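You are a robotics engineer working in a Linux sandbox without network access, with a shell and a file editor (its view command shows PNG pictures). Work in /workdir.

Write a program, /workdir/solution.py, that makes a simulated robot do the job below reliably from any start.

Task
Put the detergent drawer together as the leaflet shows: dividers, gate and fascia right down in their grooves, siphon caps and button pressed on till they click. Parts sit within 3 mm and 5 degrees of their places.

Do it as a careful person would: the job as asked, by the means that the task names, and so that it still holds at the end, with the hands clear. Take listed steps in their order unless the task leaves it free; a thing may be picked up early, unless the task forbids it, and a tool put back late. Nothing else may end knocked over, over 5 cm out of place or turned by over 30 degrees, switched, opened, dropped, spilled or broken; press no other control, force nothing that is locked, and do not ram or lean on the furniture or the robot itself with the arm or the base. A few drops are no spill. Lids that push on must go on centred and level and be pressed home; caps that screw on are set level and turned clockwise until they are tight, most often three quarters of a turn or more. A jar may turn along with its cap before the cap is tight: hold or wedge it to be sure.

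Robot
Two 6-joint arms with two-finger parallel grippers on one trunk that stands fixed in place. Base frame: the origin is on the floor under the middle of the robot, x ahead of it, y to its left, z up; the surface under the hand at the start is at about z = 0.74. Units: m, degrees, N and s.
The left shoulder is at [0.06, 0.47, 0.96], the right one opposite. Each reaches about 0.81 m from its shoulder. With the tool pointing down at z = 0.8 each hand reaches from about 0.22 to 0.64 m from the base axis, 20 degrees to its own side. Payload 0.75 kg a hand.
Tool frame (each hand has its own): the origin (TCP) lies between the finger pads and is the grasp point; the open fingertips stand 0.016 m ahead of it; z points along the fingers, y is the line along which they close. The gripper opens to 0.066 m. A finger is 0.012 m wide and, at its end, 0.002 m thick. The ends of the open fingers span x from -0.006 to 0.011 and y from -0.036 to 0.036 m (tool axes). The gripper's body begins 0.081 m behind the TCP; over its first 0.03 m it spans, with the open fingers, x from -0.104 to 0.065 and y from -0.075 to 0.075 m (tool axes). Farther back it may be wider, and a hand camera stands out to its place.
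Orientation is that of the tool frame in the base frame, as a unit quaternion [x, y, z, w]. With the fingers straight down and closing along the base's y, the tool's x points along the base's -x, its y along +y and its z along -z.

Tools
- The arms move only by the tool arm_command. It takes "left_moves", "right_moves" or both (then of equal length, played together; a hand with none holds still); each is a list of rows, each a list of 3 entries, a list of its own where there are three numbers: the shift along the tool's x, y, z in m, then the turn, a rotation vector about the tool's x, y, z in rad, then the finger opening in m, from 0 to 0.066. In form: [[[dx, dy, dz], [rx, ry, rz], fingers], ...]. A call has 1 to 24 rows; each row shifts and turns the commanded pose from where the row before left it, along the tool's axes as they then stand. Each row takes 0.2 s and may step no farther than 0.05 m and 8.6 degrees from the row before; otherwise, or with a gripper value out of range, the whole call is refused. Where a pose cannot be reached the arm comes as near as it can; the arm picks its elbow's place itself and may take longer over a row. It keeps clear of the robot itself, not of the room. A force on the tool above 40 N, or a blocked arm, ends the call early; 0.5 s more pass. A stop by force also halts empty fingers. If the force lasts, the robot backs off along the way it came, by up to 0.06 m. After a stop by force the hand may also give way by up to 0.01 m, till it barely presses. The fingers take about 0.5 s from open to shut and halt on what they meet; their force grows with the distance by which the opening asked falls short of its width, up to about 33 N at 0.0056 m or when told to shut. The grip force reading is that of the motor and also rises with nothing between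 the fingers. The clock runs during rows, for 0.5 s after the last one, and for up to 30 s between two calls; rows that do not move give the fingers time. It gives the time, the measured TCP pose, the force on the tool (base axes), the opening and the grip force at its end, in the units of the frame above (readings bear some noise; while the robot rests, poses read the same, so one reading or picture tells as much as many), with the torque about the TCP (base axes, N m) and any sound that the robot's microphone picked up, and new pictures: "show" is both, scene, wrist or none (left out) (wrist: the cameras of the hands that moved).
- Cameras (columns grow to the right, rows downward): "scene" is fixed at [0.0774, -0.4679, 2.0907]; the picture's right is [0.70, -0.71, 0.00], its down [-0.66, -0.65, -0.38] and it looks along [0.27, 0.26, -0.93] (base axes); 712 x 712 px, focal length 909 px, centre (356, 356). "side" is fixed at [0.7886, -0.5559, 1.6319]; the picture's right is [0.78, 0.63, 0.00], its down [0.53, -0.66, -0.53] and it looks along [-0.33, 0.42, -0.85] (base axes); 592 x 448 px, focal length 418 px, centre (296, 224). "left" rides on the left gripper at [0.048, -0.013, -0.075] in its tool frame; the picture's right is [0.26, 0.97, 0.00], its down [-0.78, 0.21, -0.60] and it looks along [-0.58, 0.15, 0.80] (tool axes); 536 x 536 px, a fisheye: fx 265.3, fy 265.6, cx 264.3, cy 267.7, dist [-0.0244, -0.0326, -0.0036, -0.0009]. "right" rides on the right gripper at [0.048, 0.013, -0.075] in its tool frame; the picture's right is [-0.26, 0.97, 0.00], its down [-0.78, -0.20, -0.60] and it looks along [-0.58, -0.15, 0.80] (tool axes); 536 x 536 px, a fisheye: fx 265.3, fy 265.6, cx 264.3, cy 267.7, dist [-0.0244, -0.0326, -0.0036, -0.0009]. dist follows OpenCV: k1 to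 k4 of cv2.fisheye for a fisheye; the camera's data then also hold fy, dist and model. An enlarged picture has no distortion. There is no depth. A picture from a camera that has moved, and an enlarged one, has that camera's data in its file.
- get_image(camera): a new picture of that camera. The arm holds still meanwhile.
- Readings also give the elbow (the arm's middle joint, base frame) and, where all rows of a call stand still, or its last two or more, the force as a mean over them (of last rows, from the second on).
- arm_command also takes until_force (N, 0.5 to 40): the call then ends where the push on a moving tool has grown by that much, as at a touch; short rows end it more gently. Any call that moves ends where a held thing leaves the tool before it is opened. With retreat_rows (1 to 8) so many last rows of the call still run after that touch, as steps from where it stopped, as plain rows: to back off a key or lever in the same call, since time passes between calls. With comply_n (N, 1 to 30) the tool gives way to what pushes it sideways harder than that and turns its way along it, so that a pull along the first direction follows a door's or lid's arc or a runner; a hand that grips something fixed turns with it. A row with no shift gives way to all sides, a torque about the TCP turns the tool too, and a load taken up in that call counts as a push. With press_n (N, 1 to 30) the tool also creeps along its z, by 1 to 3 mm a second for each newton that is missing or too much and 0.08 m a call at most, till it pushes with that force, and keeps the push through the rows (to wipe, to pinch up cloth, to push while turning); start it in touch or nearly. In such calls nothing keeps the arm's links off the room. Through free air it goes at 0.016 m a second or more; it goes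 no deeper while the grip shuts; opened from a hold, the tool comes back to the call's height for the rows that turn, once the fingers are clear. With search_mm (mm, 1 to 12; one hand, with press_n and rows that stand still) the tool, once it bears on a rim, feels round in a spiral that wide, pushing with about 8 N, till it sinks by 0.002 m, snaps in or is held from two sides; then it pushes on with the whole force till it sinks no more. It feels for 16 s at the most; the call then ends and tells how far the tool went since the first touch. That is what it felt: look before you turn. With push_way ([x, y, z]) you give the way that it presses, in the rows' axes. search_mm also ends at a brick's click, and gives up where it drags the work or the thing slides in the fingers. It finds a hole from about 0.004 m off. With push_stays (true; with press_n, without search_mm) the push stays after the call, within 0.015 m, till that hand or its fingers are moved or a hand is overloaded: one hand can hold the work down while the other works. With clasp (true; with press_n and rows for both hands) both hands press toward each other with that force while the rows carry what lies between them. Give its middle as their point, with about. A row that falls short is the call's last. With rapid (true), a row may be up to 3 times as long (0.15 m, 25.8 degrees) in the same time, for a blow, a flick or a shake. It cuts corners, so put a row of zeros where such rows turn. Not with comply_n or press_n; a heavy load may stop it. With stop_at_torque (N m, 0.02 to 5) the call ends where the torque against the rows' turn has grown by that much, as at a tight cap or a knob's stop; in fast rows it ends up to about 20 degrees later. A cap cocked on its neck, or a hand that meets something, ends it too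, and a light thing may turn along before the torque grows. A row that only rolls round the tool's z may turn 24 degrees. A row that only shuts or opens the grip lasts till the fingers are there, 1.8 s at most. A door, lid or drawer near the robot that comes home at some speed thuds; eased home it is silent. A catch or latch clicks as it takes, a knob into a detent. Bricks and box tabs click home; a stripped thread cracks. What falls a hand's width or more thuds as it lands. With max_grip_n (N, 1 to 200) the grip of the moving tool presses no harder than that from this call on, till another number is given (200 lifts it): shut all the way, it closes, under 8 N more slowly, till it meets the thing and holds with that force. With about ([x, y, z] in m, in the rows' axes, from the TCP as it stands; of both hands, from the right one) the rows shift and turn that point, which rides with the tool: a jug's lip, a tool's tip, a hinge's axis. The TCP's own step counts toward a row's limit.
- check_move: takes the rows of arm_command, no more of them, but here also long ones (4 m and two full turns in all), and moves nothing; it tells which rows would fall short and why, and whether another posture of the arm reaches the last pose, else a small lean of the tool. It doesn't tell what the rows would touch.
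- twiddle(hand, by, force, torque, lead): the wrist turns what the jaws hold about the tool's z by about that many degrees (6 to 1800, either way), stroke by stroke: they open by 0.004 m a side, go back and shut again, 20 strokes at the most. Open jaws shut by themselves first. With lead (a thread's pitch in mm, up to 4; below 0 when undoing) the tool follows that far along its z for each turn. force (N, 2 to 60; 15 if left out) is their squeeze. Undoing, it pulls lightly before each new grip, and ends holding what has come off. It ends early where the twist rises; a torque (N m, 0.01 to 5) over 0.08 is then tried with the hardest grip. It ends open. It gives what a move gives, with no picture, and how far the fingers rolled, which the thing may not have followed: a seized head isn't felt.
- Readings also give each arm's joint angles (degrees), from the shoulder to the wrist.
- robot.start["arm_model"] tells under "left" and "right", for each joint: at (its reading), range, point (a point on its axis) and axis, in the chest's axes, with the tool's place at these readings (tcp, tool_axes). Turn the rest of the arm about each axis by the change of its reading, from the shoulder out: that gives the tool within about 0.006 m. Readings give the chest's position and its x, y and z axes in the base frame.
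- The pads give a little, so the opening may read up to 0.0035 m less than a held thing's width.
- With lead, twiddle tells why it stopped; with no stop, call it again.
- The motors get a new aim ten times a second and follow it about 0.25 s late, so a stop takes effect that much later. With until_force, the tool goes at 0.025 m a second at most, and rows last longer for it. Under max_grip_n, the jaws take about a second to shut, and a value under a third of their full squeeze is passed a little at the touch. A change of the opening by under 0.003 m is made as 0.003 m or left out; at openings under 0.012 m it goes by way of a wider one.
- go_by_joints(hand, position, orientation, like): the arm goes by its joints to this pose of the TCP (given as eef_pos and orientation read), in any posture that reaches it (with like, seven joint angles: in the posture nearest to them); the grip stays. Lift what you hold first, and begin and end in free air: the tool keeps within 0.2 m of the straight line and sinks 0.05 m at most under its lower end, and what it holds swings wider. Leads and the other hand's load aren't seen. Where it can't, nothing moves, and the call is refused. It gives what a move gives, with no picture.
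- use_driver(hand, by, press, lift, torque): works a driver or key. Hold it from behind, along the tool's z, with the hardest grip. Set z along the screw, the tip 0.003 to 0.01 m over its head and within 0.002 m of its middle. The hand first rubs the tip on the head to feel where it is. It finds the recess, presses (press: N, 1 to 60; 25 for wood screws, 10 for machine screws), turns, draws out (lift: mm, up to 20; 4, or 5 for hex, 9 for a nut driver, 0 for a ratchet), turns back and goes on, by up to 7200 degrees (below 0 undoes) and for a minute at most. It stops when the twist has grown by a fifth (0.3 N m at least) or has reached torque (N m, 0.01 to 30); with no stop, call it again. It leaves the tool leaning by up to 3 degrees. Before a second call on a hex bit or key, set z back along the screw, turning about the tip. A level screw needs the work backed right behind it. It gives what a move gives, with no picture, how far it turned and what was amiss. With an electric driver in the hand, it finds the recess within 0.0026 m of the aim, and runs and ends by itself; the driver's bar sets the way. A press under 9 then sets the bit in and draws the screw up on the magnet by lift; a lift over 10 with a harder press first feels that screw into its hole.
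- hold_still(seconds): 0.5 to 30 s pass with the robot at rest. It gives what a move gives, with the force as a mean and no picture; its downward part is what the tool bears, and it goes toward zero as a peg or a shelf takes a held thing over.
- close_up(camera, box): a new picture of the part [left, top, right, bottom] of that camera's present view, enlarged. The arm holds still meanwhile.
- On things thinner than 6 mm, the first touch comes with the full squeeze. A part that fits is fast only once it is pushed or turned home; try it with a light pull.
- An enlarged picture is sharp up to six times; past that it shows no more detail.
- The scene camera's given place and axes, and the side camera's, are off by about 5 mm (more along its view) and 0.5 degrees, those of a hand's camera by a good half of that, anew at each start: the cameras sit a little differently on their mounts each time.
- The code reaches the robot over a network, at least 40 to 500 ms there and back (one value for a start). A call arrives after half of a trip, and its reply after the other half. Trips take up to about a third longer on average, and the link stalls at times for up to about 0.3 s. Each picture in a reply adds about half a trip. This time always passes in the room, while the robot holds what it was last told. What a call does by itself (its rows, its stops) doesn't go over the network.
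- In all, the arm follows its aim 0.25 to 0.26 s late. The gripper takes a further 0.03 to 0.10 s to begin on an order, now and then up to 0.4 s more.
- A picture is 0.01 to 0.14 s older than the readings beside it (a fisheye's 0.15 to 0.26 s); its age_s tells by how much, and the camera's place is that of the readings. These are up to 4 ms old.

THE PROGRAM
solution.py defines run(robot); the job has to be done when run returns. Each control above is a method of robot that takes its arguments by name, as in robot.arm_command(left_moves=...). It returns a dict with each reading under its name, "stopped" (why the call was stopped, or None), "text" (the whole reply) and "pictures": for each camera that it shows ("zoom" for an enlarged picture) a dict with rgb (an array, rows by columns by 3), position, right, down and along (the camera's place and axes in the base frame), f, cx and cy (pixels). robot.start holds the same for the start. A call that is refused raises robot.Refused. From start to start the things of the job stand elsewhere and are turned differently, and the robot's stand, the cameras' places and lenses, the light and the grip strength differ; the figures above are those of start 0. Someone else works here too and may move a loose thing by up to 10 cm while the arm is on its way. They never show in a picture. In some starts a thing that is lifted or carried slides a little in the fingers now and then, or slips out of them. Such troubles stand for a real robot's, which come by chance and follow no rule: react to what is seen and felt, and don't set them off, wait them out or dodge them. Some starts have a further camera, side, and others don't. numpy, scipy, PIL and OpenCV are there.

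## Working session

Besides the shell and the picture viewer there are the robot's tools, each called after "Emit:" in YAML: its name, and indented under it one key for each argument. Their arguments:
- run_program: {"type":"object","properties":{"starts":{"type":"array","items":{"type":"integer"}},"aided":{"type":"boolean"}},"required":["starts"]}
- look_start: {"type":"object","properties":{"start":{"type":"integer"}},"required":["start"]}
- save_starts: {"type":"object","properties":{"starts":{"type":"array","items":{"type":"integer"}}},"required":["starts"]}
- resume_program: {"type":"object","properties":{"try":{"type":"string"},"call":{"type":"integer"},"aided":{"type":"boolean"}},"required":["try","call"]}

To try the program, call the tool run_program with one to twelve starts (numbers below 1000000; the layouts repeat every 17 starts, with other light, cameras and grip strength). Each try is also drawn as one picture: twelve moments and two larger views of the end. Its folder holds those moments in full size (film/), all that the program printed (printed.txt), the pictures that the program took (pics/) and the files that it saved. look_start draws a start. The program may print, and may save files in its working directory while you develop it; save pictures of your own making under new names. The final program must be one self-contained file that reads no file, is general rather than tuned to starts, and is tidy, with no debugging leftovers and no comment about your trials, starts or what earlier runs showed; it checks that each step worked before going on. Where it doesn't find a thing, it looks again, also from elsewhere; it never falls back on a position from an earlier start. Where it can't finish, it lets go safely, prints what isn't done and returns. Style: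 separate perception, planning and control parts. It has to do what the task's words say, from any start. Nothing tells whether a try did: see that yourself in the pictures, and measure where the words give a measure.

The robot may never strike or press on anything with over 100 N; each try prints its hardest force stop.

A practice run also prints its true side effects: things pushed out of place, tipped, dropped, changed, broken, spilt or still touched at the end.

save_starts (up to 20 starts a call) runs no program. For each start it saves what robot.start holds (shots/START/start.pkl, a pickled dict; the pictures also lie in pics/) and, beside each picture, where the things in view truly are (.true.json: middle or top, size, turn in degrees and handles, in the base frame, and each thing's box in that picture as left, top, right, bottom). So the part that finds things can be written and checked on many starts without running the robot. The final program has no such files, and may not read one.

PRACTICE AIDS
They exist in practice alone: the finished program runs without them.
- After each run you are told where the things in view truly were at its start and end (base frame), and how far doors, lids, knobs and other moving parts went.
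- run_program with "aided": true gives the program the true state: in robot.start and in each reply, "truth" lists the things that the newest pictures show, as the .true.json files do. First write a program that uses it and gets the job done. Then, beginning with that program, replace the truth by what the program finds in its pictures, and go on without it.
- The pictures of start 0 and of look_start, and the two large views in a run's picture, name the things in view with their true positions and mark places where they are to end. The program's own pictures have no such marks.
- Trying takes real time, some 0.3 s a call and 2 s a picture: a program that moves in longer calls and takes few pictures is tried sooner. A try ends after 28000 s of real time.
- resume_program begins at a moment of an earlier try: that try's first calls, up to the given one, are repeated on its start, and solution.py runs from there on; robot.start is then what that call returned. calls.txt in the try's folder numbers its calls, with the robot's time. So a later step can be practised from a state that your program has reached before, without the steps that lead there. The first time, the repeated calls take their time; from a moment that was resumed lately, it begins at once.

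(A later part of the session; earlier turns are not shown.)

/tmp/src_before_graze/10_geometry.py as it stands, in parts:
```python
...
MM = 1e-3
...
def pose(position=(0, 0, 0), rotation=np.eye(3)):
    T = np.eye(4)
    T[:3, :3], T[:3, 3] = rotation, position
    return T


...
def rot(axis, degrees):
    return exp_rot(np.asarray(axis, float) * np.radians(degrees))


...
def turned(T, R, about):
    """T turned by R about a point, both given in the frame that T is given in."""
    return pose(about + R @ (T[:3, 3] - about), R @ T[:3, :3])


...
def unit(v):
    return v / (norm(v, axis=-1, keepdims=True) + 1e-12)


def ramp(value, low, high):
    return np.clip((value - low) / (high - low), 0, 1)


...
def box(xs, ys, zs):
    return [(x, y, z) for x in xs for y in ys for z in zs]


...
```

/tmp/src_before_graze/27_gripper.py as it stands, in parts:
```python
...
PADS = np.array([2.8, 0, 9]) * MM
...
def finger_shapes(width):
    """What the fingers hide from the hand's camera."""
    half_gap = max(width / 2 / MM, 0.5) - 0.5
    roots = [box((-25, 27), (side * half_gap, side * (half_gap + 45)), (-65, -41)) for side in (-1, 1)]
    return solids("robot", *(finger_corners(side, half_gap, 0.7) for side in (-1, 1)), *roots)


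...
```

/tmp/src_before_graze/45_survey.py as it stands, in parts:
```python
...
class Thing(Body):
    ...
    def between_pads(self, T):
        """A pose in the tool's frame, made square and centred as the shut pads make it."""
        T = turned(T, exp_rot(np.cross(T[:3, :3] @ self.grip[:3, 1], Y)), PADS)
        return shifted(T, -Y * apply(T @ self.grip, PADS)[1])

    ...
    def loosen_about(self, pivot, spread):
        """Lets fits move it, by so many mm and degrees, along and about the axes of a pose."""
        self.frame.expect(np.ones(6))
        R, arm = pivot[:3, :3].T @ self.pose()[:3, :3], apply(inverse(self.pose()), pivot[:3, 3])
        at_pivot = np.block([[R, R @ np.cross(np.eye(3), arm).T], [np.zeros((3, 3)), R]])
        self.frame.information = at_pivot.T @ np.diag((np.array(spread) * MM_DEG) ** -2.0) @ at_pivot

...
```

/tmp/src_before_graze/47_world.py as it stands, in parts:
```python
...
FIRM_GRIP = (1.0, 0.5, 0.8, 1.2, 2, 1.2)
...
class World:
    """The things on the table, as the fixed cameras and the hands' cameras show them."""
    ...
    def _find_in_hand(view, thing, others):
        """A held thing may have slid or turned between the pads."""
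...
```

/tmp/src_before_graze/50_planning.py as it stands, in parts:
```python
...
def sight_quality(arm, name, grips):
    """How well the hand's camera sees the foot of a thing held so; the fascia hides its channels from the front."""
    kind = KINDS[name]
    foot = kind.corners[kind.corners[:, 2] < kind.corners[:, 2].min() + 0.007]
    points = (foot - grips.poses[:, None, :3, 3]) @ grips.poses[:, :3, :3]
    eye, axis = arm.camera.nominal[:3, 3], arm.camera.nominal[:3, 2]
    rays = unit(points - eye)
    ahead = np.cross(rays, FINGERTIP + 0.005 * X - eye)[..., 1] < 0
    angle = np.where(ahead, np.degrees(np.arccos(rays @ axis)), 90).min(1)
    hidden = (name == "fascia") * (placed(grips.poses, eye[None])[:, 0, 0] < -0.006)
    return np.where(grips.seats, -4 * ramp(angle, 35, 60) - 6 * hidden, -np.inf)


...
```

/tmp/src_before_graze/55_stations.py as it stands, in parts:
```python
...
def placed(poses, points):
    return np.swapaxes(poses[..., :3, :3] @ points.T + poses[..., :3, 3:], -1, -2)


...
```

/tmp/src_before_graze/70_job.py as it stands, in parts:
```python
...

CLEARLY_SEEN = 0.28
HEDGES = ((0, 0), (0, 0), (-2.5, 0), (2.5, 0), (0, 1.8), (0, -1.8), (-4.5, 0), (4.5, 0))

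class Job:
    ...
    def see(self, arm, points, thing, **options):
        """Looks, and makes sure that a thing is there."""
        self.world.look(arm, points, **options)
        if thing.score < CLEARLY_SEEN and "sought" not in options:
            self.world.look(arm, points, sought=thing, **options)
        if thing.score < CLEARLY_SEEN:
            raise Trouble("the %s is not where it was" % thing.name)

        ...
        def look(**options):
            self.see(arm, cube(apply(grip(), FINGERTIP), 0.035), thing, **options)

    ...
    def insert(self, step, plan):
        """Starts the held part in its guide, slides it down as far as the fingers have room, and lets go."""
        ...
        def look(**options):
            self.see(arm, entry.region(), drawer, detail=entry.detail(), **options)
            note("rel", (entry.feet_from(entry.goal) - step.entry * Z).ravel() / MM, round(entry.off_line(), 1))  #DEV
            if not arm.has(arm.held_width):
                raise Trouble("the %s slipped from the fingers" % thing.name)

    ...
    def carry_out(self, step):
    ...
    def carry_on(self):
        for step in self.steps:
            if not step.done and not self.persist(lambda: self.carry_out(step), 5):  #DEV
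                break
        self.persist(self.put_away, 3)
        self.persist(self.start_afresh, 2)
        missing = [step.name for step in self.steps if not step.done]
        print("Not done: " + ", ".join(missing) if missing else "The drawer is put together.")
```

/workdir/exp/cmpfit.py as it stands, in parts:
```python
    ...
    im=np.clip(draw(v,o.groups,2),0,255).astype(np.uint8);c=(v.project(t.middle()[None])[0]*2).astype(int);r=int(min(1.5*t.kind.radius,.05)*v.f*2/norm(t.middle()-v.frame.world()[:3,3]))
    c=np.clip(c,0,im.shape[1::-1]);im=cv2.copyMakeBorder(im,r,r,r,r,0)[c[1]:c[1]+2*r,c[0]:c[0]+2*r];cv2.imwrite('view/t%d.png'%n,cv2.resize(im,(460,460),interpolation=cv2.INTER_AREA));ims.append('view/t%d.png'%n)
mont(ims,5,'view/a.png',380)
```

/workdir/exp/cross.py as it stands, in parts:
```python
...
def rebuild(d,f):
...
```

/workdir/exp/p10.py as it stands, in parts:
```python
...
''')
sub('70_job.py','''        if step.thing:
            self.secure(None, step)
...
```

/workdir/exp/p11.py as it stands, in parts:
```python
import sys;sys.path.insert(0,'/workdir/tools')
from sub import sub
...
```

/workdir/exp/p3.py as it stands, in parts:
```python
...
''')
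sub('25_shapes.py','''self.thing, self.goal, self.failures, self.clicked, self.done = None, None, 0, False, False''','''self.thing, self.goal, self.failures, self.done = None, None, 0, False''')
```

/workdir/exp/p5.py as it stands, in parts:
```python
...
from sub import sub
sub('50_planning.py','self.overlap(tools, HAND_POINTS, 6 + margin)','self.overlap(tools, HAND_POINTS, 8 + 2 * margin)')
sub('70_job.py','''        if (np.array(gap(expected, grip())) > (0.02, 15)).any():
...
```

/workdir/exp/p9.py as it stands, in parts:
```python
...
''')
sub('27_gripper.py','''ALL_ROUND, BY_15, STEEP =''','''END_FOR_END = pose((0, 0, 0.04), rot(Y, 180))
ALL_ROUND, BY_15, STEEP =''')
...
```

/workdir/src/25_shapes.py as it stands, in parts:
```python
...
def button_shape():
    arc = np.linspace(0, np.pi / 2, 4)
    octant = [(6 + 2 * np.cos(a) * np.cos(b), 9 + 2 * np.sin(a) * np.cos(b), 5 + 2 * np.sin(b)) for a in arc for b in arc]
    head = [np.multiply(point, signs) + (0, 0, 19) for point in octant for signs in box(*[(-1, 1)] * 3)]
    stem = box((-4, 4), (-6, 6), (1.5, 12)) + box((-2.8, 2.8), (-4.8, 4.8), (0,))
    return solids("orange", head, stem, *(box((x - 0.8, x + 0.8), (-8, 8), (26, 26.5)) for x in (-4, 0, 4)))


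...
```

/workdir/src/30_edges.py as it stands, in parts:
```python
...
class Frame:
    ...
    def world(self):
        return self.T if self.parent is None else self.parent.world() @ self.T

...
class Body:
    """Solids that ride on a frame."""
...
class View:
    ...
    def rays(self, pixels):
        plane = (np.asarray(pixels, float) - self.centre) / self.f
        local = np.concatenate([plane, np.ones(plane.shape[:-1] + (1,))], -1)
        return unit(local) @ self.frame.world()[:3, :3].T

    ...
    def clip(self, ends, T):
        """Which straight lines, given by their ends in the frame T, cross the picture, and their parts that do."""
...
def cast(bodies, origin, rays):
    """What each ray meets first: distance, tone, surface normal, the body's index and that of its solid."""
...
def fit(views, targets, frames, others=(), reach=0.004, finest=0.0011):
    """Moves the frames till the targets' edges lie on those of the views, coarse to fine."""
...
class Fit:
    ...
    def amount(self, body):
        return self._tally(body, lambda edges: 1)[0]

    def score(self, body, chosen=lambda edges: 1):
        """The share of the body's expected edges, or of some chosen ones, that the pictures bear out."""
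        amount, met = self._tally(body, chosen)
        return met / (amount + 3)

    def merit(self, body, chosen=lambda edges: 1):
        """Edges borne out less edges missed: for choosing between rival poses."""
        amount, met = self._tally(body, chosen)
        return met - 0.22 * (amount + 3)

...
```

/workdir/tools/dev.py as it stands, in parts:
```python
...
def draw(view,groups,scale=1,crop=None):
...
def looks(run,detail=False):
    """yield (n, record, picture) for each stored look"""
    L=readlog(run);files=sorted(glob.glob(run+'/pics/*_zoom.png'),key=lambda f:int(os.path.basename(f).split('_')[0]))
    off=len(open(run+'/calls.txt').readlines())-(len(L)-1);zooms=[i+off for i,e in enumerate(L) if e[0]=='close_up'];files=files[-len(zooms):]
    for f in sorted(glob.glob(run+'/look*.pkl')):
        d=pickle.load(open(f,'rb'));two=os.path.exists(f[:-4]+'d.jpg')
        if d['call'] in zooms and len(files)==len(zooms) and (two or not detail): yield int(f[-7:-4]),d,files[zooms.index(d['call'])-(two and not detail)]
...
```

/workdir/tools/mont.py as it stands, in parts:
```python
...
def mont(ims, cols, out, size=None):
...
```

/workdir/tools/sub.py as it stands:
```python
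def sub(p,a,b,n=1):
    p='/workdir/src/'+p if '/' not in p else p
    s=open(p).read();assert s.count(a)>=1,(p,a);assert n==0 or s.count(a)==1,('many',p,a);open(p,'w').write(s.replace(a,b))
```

View /workdir/view/a.png

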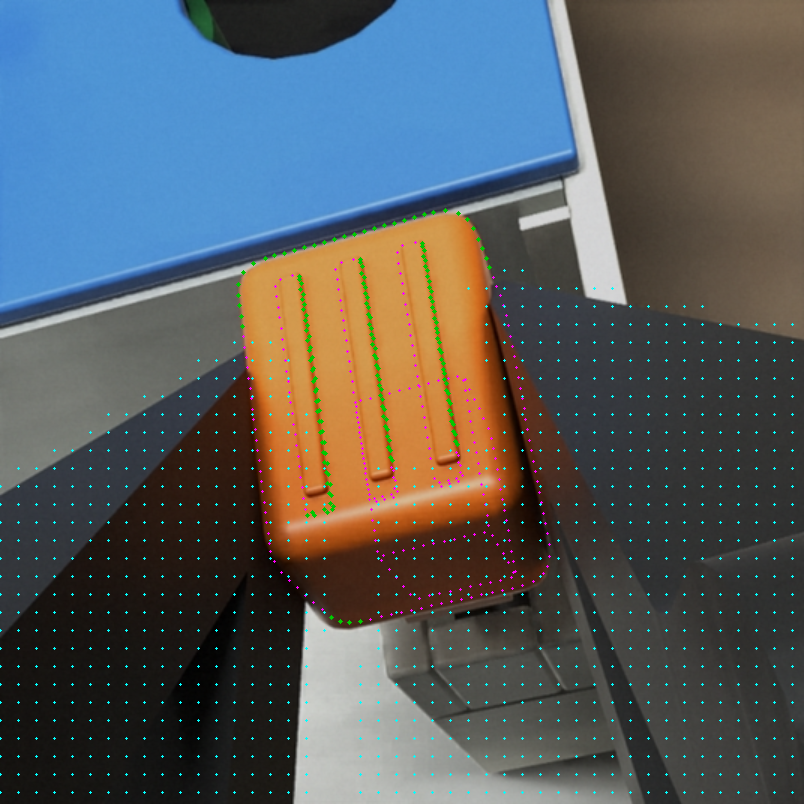

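```bash
cd /workdir; cat > exp/blk.py <<'E'
"""overlay the finger blockers' outlines on looks: RUN:look …"""
import sys,re;sys.path.insert(0,'tools');sys.path.insert(0,'exp')
from cross import *
ims=[]
for a in sys.argv[1:]:
  run,N=a.split(':')
  for n,d,f in looks('runs/'+run):
    if n!=int(N): continue
    tool,v,th,D=rebuild(d,f)
    im=(255*(np.clip(v.rgb[:,:,::-1],0,255)/255.)**.55).astype(np.uint8).copy()
    for k,s in enumerate(v.blockers[0].solids):
        px=np.array(box(np.arange(0,v.size[0],2),np.arange(0,v.size[1],2),(0,)))[:,:2]
        hit=(cast([Body([s],tool)],v.frame.world()[:3,3],v.rays(px))[3]>=0).reshape(len(np.arange(0,v.size[0],2)),-1).T
        cs=cv2.findContours(hit.astype(np.uint8),cv2.RETR_EXTERNAL,cv2.CHAIN_APPROX_SIMPLE)[0]
        cv2.polylines(im,[c*2 for c in cs],True,(0,255,0) if k<2 else (255,0,255),1,cv2.LINE_AA)
    cv2.putText(im,'%s w%.1f'%(a,d['width']/MM),(5,20),0,.6,(0,0,255),2)
    cv2.imwrite('view/t%d.png'%len(ims),im);ims.append('view/t%d.png'%len(ims))
mont(ims,3,'view/a.png',620)
E
grep -n "rel \[" runs/037_start52/notes.txt | awk 'NR%14==1' | cut -c1-60; grep "look" runs/037_start52/notes.txt | awk 'NR%9==0' | cut -c1-24 | tr '\n' ' '; rm -f view/a.png; python3 exp/blk.py 037_start52:146 037_start52:141 037_start52:20 037_start60:8 037_start60:22 037_start61:7
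```

```text
31:[38 86s] rel [-8.12  1.69 27.83 -8.01  0.74 34.97] 10.7
94:[92 199s] rel [-0.06 -7.16  6.69  0.1  -6.96 11.35] 0.7
131:[123 248s] rel [-2.62 -9.61 31.28 -2.66 -9.41 35.89] 16.
188:[172 348s] rel [ 0.08 -5.16  3.05  0.01 -4.94  7.83] 0.2
252:[228 463s] rel [-1.13  0.68 -1.3  -0.74  0.81  2.34] 1.9
319:[290 588s] rel [-0.2  -0.17 -5.01 -0.2  -0.17 -5.01] 0.3
500:[515 1103s] rel [-0.08  0.36  2.7  -0.08  0.36  2.7 ] 0.
540:[561 1172s] rel [ 0.   -0.51  8.34  0.   -0.51  8.34] 1.
[50 112s] look 9 [ 0.02  [79 179s] look 18 [ 0.15 [98 208s] look 27 [ 0.03 [118 240s] look 36 [ 0.2 [142 294s] look 45 [-0.0 [163 330s] look 54 [ 0.0 [185 369s] look 63 [-0.2 [218 445s] look 72 [ 0.6 [239 482s] look 81 [ 0.1 [268 549s] look 90 [ 0.1 [300 610s] look 99 [ 1.4 [334 698s] look 108 [-0. [366 758s] look 117 [ 0. [396 825s] look 126 [-0. [430 915s] look 135 [-0. [508 1091s] look 144 [ 2 [538 1136s] look 153 [-0 [567 1180s] look 162 [-0 [595 1230s] look 171 [-0 [627 1294s] look 180 [-0 
```

View /workdir/view/a.png

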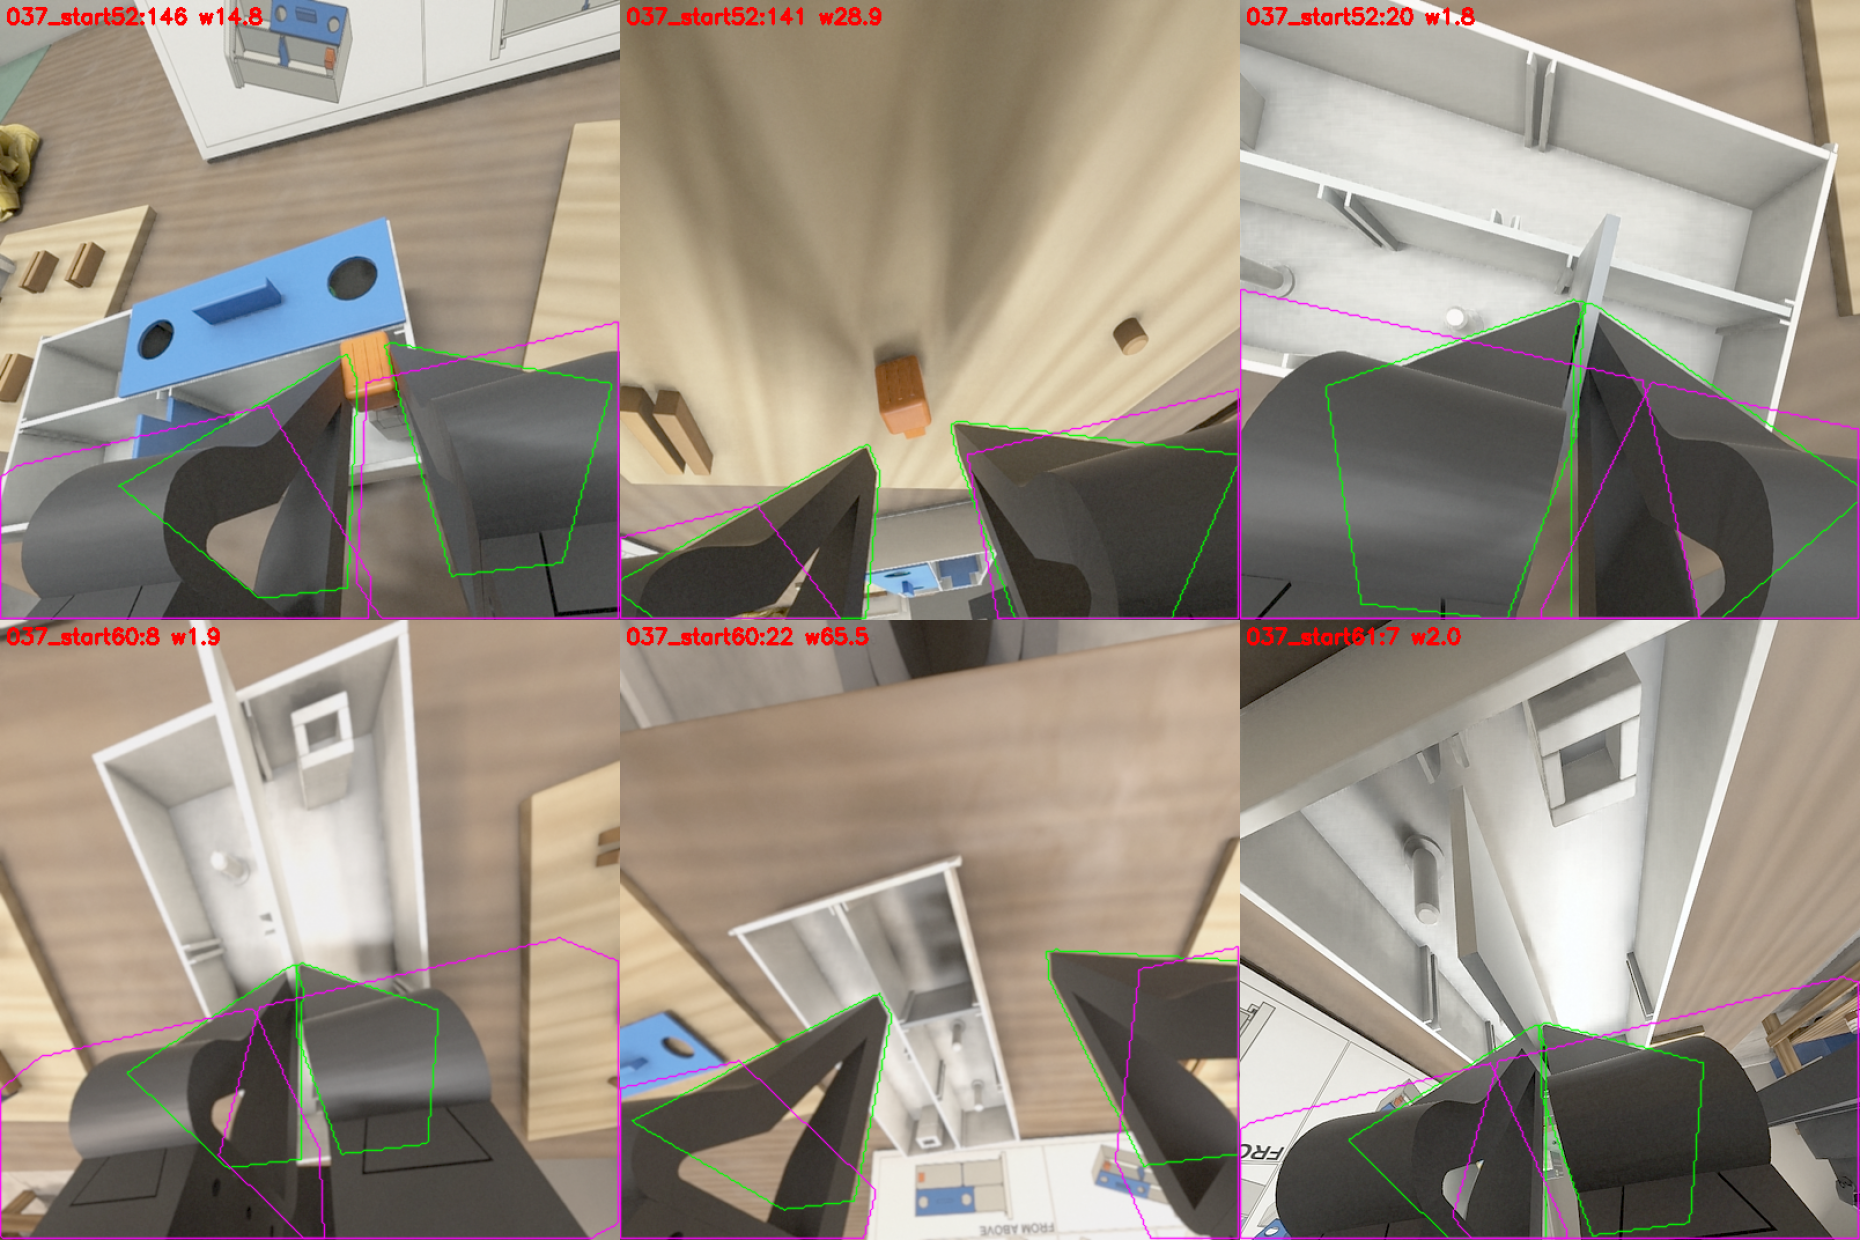

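```bash
cd /workdir; cat > /tmp/p14.py <<'E'
import sys;sys.path.insert(0,'/workdir/tools')
from sub import sub
sub('27_gripper.py','''box((-25, 27), (side * half_gap, side * (half_gap + 45)), (-65, -41))''','''box((-25, 25), (side * (half_gap + 5.5), side * (half_gap + 45)), (-65, -42))''')
E
python3 /tmp/p14.py;rm -f view/a.png; python3 exp/blk.py 037_start52:146 037_start52:141 037_start52:20 037_start60:8 037_start60:22 037_start61:7
```

```text
(no output)
```

View /workdir/view/a.png

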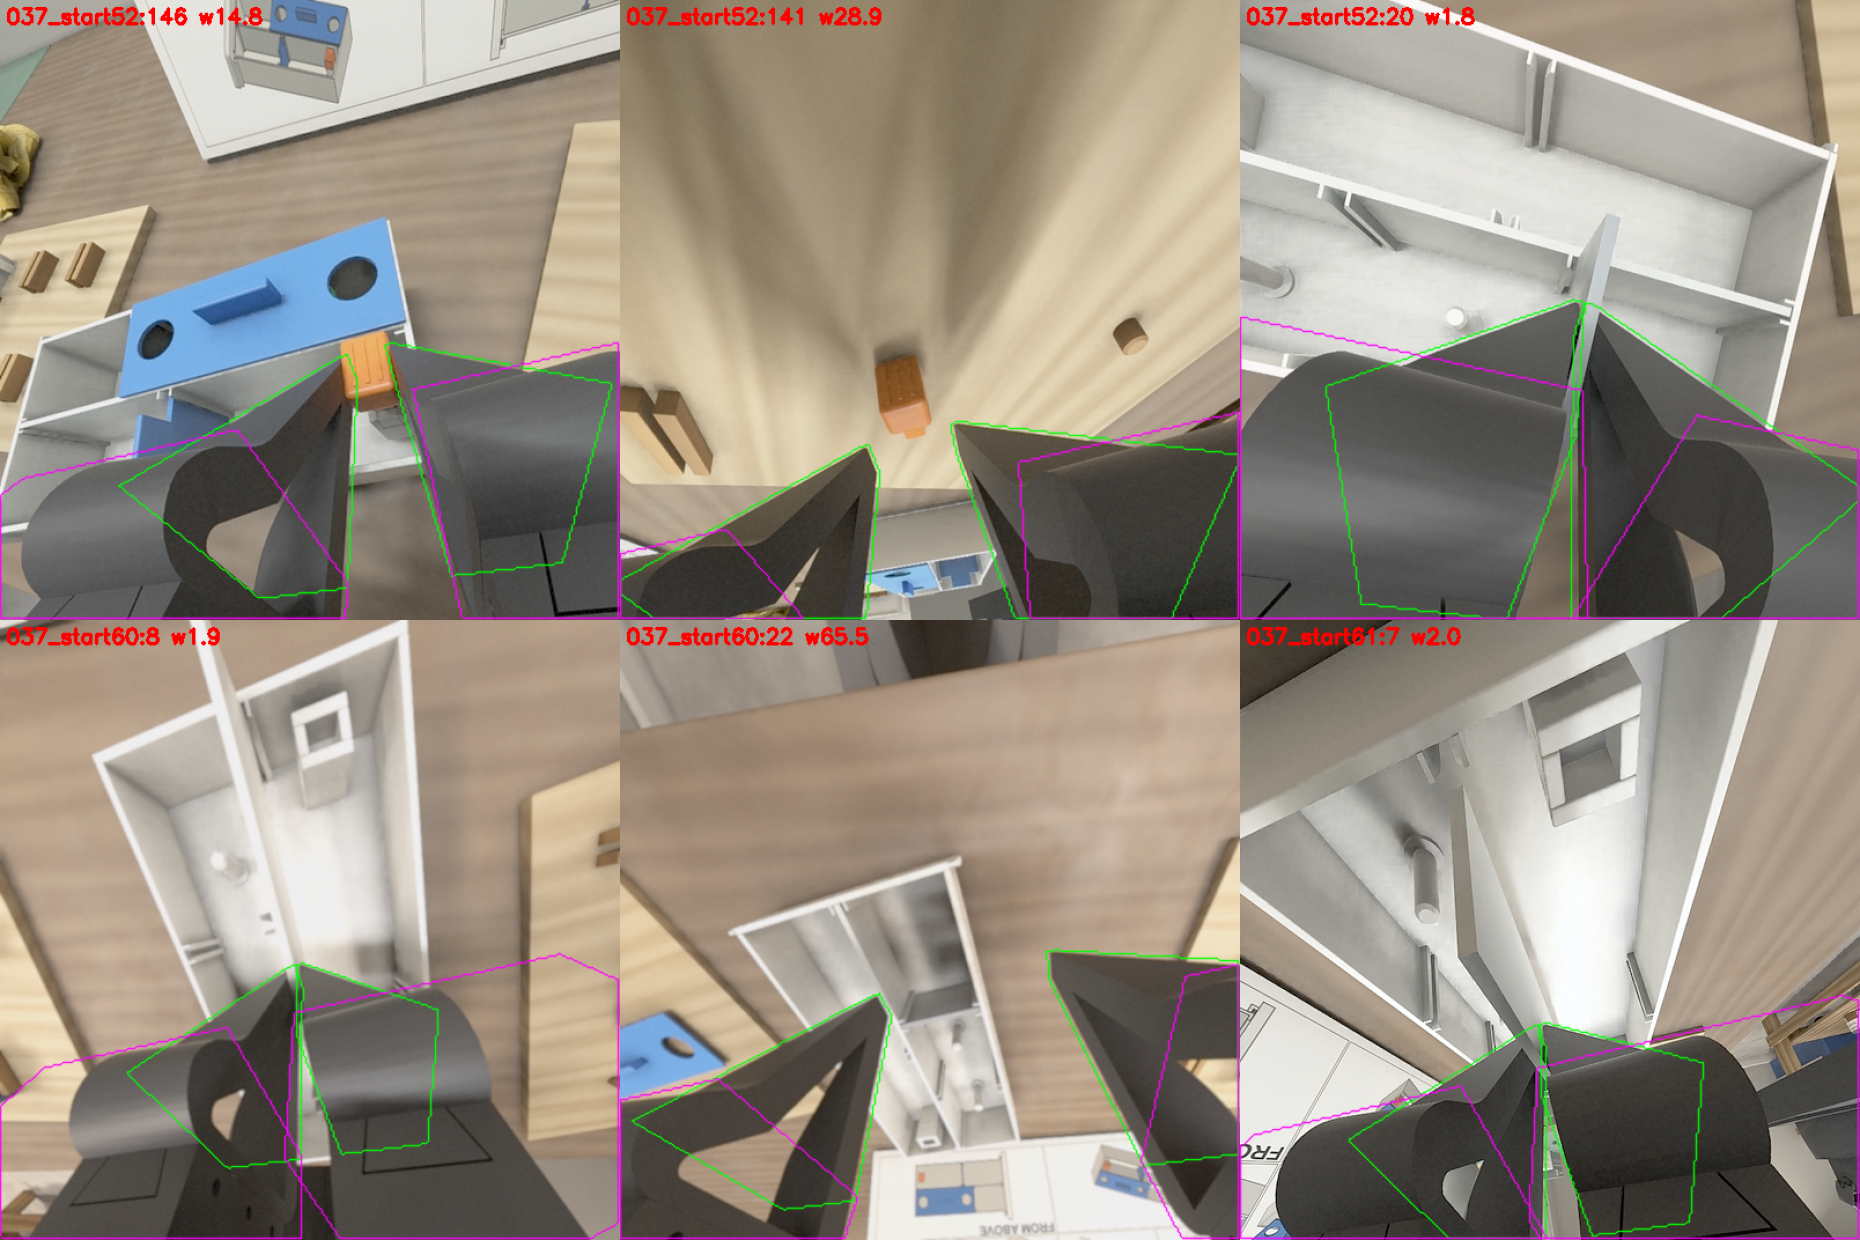

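```bash
cd /workdir; cat exp/ih2.py | head -30; python3 - <<'E'
import sys,re;sys.path.insert(0,'tools');sys.path.insert(0,'exp')
from cross import *
np.set_printoptions(precision=2,suppress=True,linewidth=200)
Dt={n:f for n,d,f in looks('runs/037_start52',True)}
for n,d,f in looks('runs/037_start52'):
    if not 143<=n<=160: continue
    tool,v,th,D=rebuild(d,Dt.get(n,f));t=[t for t in th if t.name=='button'][0]
    if not t.held: continue
    T=t.frame.T;t.as_gripped=t.between_pads(T)
    World._find_in_hand(v,t,th)
    t.loosen_about(tool.T@pose(PADS),FIRM_GRIP);o=fit([v],[t],[t.frame],th,.003,.0008)
    print(n,round(o.score(t),2),round(o.amount(t)),'was',T[:3,3]/MM,'now',t.frame.T[:3,3]/MM,t.frame.T[:3,2])
E
```

```text
import sys,re;sys.path.insert(0,'tools');sys.path.insert(0,'exp')
from cross import *
np.set_printoptions(precision=1,suppress=True,linewidth=200)
def jumps(run):
    L=open('runs/%s/notes.txt'%run).read().splitlines();out=[]
    for i,l in enumerate(L):
        if '  in hand' in l:
            r=np.array(l[l.index('[',5)+1:l.rindex(']')].split(),float)
            if np.abs(r[:3]).max()>2 or abs(r[4])>3:
                n=[int(re.search(r'look (\d+)',m).group(1)) for m in L[i:i+4] if re.search(r'\] look (\d+)',m)]
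                if n: out.append((n[0],r))
    return out
for run in sys.argv[1:]:
    J=dict(jumps(run))
    if not J: continue
    R={n:(d,f) for n,d,f in looks('runs/'+run)};D={n:(d,f) for n,d,f in looks('runs/'+run,True)}
    for n,r in J.items():
        if n not in R or n-1 not in R: continue
        d,f=D.get(n,R[n]);tool,v,th,_=rebuild(d,f);H=[t for t in th if t.held]
        if not H: continue
        t=H[0];p=R[n-1][0];P=[x for x in p['things'] if x[2]]
        after=t.frame.T
        if P: before=inverse(p['tool'])@P[0][1]
        else: before=inverse(nudged(pose(PADS),r*MM_DEG)@inverse(pose(PADS)))@after
        res=[]
        for T in (before,after):
            t.frame.T=T;t.loosen_about(tool.T@pose(PADS),FIRM_GRIP);o=fit([v],[t],[t.frame],th,.002,.001);res.append((o.merit(t),o.score(t),o.amount(t)))
        print(run,n,t.name,'first' if not P else '',r[[0,2,4]],np.array(res).round(2).tolist())
143 0.51 135 was [-14.11   0.27  20.25] now [-13.97   0.37  20.75] [ 0.85 -0.03 -0.52]
144 0.33 46 was [-13.16   0.73  22.33] now [-13.34   0.48  22.3 ] [ 0.81 -0.03 -0.58]
145 0.33 127 was [-13.13   0.62  22.42] now [-13.14   0.71  22.56] [ 0.8  -0.04 -0.6 ]
146 0.28 129 was [-12.95   0.65  22.97] now [-12.91   1.    22.23] [ 0.8  -0.05 -0.6 ]
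147 0.46 125 was [-13.08   0.65  22.62] now [-13.08   0.76  22.53] [ 0.8  -0.04 -0.6 ]
148 0.28 126 was [-13.09   0.66  22.43] now [-13.07   0.85  22.55] [ 0.8  -0.04 -0.6 ]
149 0.51 48 was [-13.12   0.73  22.81] now [-13.3    0.53  22.25] [ 0.81 -0.03 -0.58]
150 0.27 122 was [-13.16   0.59  22.63] now [-13.13   0.85  22.47] [ 0.8  -0.04 -0.59]
151 0.6 130 was [-13.14   0.68  22.2 ] now [-13.17   0.8   22.52] [ 0.8  -0.04 -0.59]
152 0.25 130 was [-12.88   0.49  23.44] now [-13.52   0.59  21.77] [ 0.83 -0.03 -0.56]
153 0.33 123 was [-13.13   0.69  22.71] now [-13.08   0.89  22.37] [ 0.8  -0.05 -0.59]
154 0.42 48 was [-13.18   0.64  22.68] now [-13.27   0.48  22.55] [ 0.81 -0.03 -0.59]
155 0.57 127 was [-13.16   0.64  22.48] now [-13.15   0.79  22.5 ] [ 0.8  -0.04 -0.59]
156 0.52 127 was [-13.13   0.73  22.33] now [-13.14   0.86  22.41] [ 0.8  -0.04 -0.59]
157 0.54 120 was [-13.08   0.73  22.32] now [-13.08   0.84  22.53] [ 0.8  -0.04 -0.6 ]
158 0.33 126 was [-13.08   0.77  22.29] now [-13.07   0.91  22.39] [ 0.8  -0.05 -0.59]
159 0.39 48 was [-13.17   0.71  22.8 ] now [-13.25   0.6   22.33] [ 0.81 -0.03 -0.59]
160 0.3 123 was [-13.14   0.71  22.46] now [-13.11   0.93  22.4 ] [ 0.8  -0.05 -0.59]
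```

```bash
cd /workdir; python3 - <<'E'
import sys,re;sys.path.insert(0,'tools');sys.path.insert(0,'exp')
from cross import *
np.set_printoptions(precision=2,suppress=True,linewidth=200)
Dt={n:f for n,d,f in looks('runs/037_start52',True)};T0=None;ims=[]
for n,d,f in looks('runs/037_start52'):
    if not 143<=n<=150: continue
    tool,v,th,D=rebuild(d,Dt.get(n,f));t=[t for t in th if t.name=='button'][0]
    T0=t.frame.T if T0 is None else T0
    out=[]
    for a in (-12,-8,-4,0,4,8):
        t.frame.T=turned(T0,rot(Y,a),PADS);t.loosen_about(tool.T@pose(PADS),(2,.5,2,1.2,1,1.2));o=fit([v],[t],[t.frame],th,.002,.0008)
        out.append((o.merit(t),np.degrees(np.arctan2(-t.frame.T[2,2],t.frame.T[0,2])),t.frame.T))
    print(n,np.array([o[:2] for o in out]).round(1).tolist())
    t.frame.T=max(out,key=lambda o:o[0])[2];t.loosen_about(tool.T@pose(PADS),(2,.5,2,1.2,1,1.2));o=fit([v],[t],[t.frame],th,.001,.0008)
    if n in(143,146,147):
        cv2.imwrite('view/t%d.png'%n,np.clip(draw(v,o.groups,2),0,255).astype(np.uint8)[200:900,200:900]);ims.append('view/t%d.png'%n)
mont(ims,3,'view/a.png',620)
E
```

```text
143 [[23.5, 20.8], [24.6, 22.2], [34.8, 30.7], [37.4, 31.0], [31.6, 33.6], [25.2, 38.5]]
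144 [[2.5, 18.1], [3.9, 22.3], [3.6, 26.2], [4.6, 30.9], [5.6, 33.9], [5.8, 37.6]]
145 [[-1.1, 19.9], [1.0, 23.2], [7.2, 30.4], [8.6, 32.3], [14.2, 34.0], [15.6, 36.8]]
146 [[-9.3, 20.4], [-6.3, 23.5], [-2.3, 27.9], [2.8, 32.6], [7.8, 33.7], [8.2, 36.9]]
147 [[10.9, 19.7], [13.7, 23.4], [18.8, 27.3], [20.9, 32.1], [29.9, 36.1], [30.8, 36.9]]
148 [[-3.1, 20.4], [-0.8, 21.0], [0.9, 26.8], [4.5, 31.4], [10.2, 34.1], [10.1, 36.9]]
149 [[10.5, 20.2], [3.4, 22.4], [8.0, 26.0], [15.4, 33.9], [15.8, 33.8], [16.4, 37.3]]
150 [[-7.5, 19.7], [-6.2, 23.1], [0.1, 30.4], [1.2, 32.5], [4.7, 34.2], [6.8, 36.8]]
```

View /workdir/view/a.png

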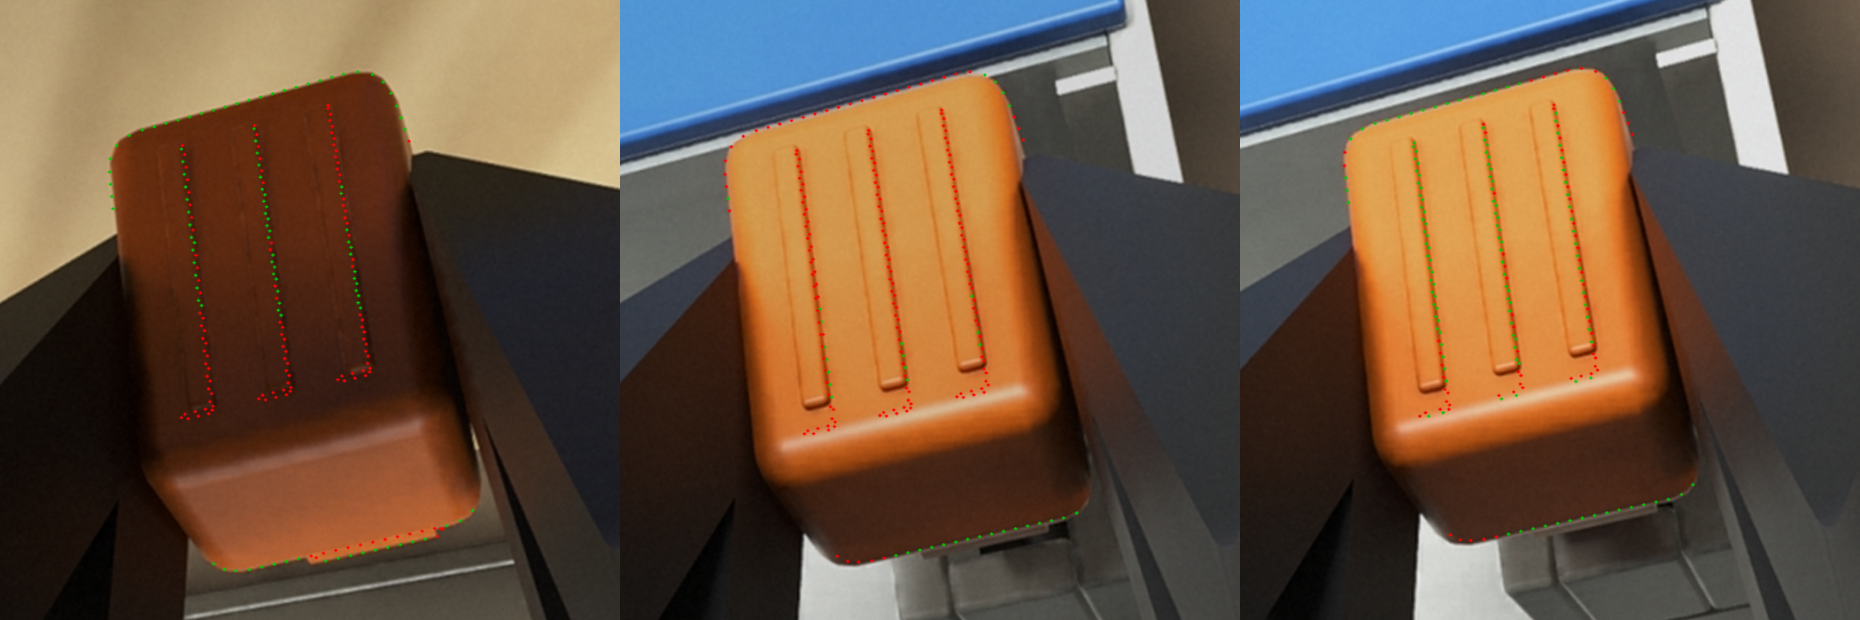

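```bash
cd /workdir; cat > /tmp/p15.py <<'E'
import sys;sys.path.insert(0,'/workdir/tools')
from sub import sub
sub('25_shapes.py','(-8, 8), (26, 26.5))','(-7.6, 7.6), (26, 26.5))')
sub('50_planning.py','''    """How well the hand's camera sees the foot of a thing held so; the fascia hides its channels from the front."""''','''    """How well the hand's camera sees the foot of a thing held so.

    The fascia hides its channels from the front, and the button its stem from above.
    """''')
sub('50_planning.py','''    hidden = (name == "fascia") * (placed(grips.poses, eye[None])[:, 0, 0] < -0.006)
    return np.where(grips.seats, -4 * ramp(angle, 35, 60) - 6 * hidden, -np.inf)''','''    seen_from = placed(grips.poses, eye[None])[:, 0]
    hidden = {"fascia": 6 * (seen_from[:, 0] < -0.006), "button": 1.5 * ramp(unit(seen_from)[:, 2], 0.8, 0.92)}
    return np.where(grips.seats, -4 * ramp(angle, 35, 60) - hidden.get(name, 0), -np.inf)''')
sub('70_job.py','''CLEARLY_SEEN = 0.28
''','')
sub('70_job.py','''        self.world.look(arm, points, **options)
        if thing.score < CLEARLY_SEEN and "sought" not in options:
            self.world.look(arm, points, sought=thing, **options)
        if thing.score < CLEARLY_SEEN:''','''        clear = 0.18 if thing.name == "button" else 0.28
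        self.world.look(arm, points, **options)
        if thing.score < clear and "sought" not in options:
            self.world.look(arm, points, sought=thing, **options)
        if thing.score < clear:''')
sub('70_job.py','self.carry_out(step), 5)','self.carry_out(step), 6)')
E
python3 /tmp/p15.py; grep -n CLEARLY src/*; tools/mk.sh exp/e21.py; export OMP_NUM_THREADS=1 OPENBLAS_NUM_THREADS=1; (python3 exp/sv.py runs/037_start52 runs/037_start55 runs/037_start67 | cut -c1-330) & python3 exp/dry.py 037_start61 | tail -15; wait; df -h /workdir | tail -1
```

```text
037_start61 lo:3 sh:3 sh:S3 ga:1 ca:2 ca:4 co:2 bu:5 fa:2 32
037_start52 13 drawe:0.80 sipho:0.73 divid:0.63 leafl:0.70 cover:0.75 gate:0.68 cap:0.66 cap:0.66 butto:0.68 long :0.80 fasci:0.66 short:0.61 short:0.58 [ 0.29 -0.  ] 16
037_start55 13 drawe:0.77 sipho:0.68 divid:0.67 leafl:0.70 cover:0.71 gate:0.43 cap:0.81 cap:0.75 butto:0.62 long :0.60 fasci:0.60 short:0.63 short:0.43 [0.24 0.  ] 16
037_start67 13 drawe:0.61 sipho:0.52 divid:0.39 leafl:0.43 cover:0.80 gate:0.43 cap:0.63 cap:0.67 butto:0.57 long :0.63 fasci:0.55 short:0.57 short:0.51 [0.24 0.  ] 16
/dev/vda        252G  8.5G   73G  11% /
```

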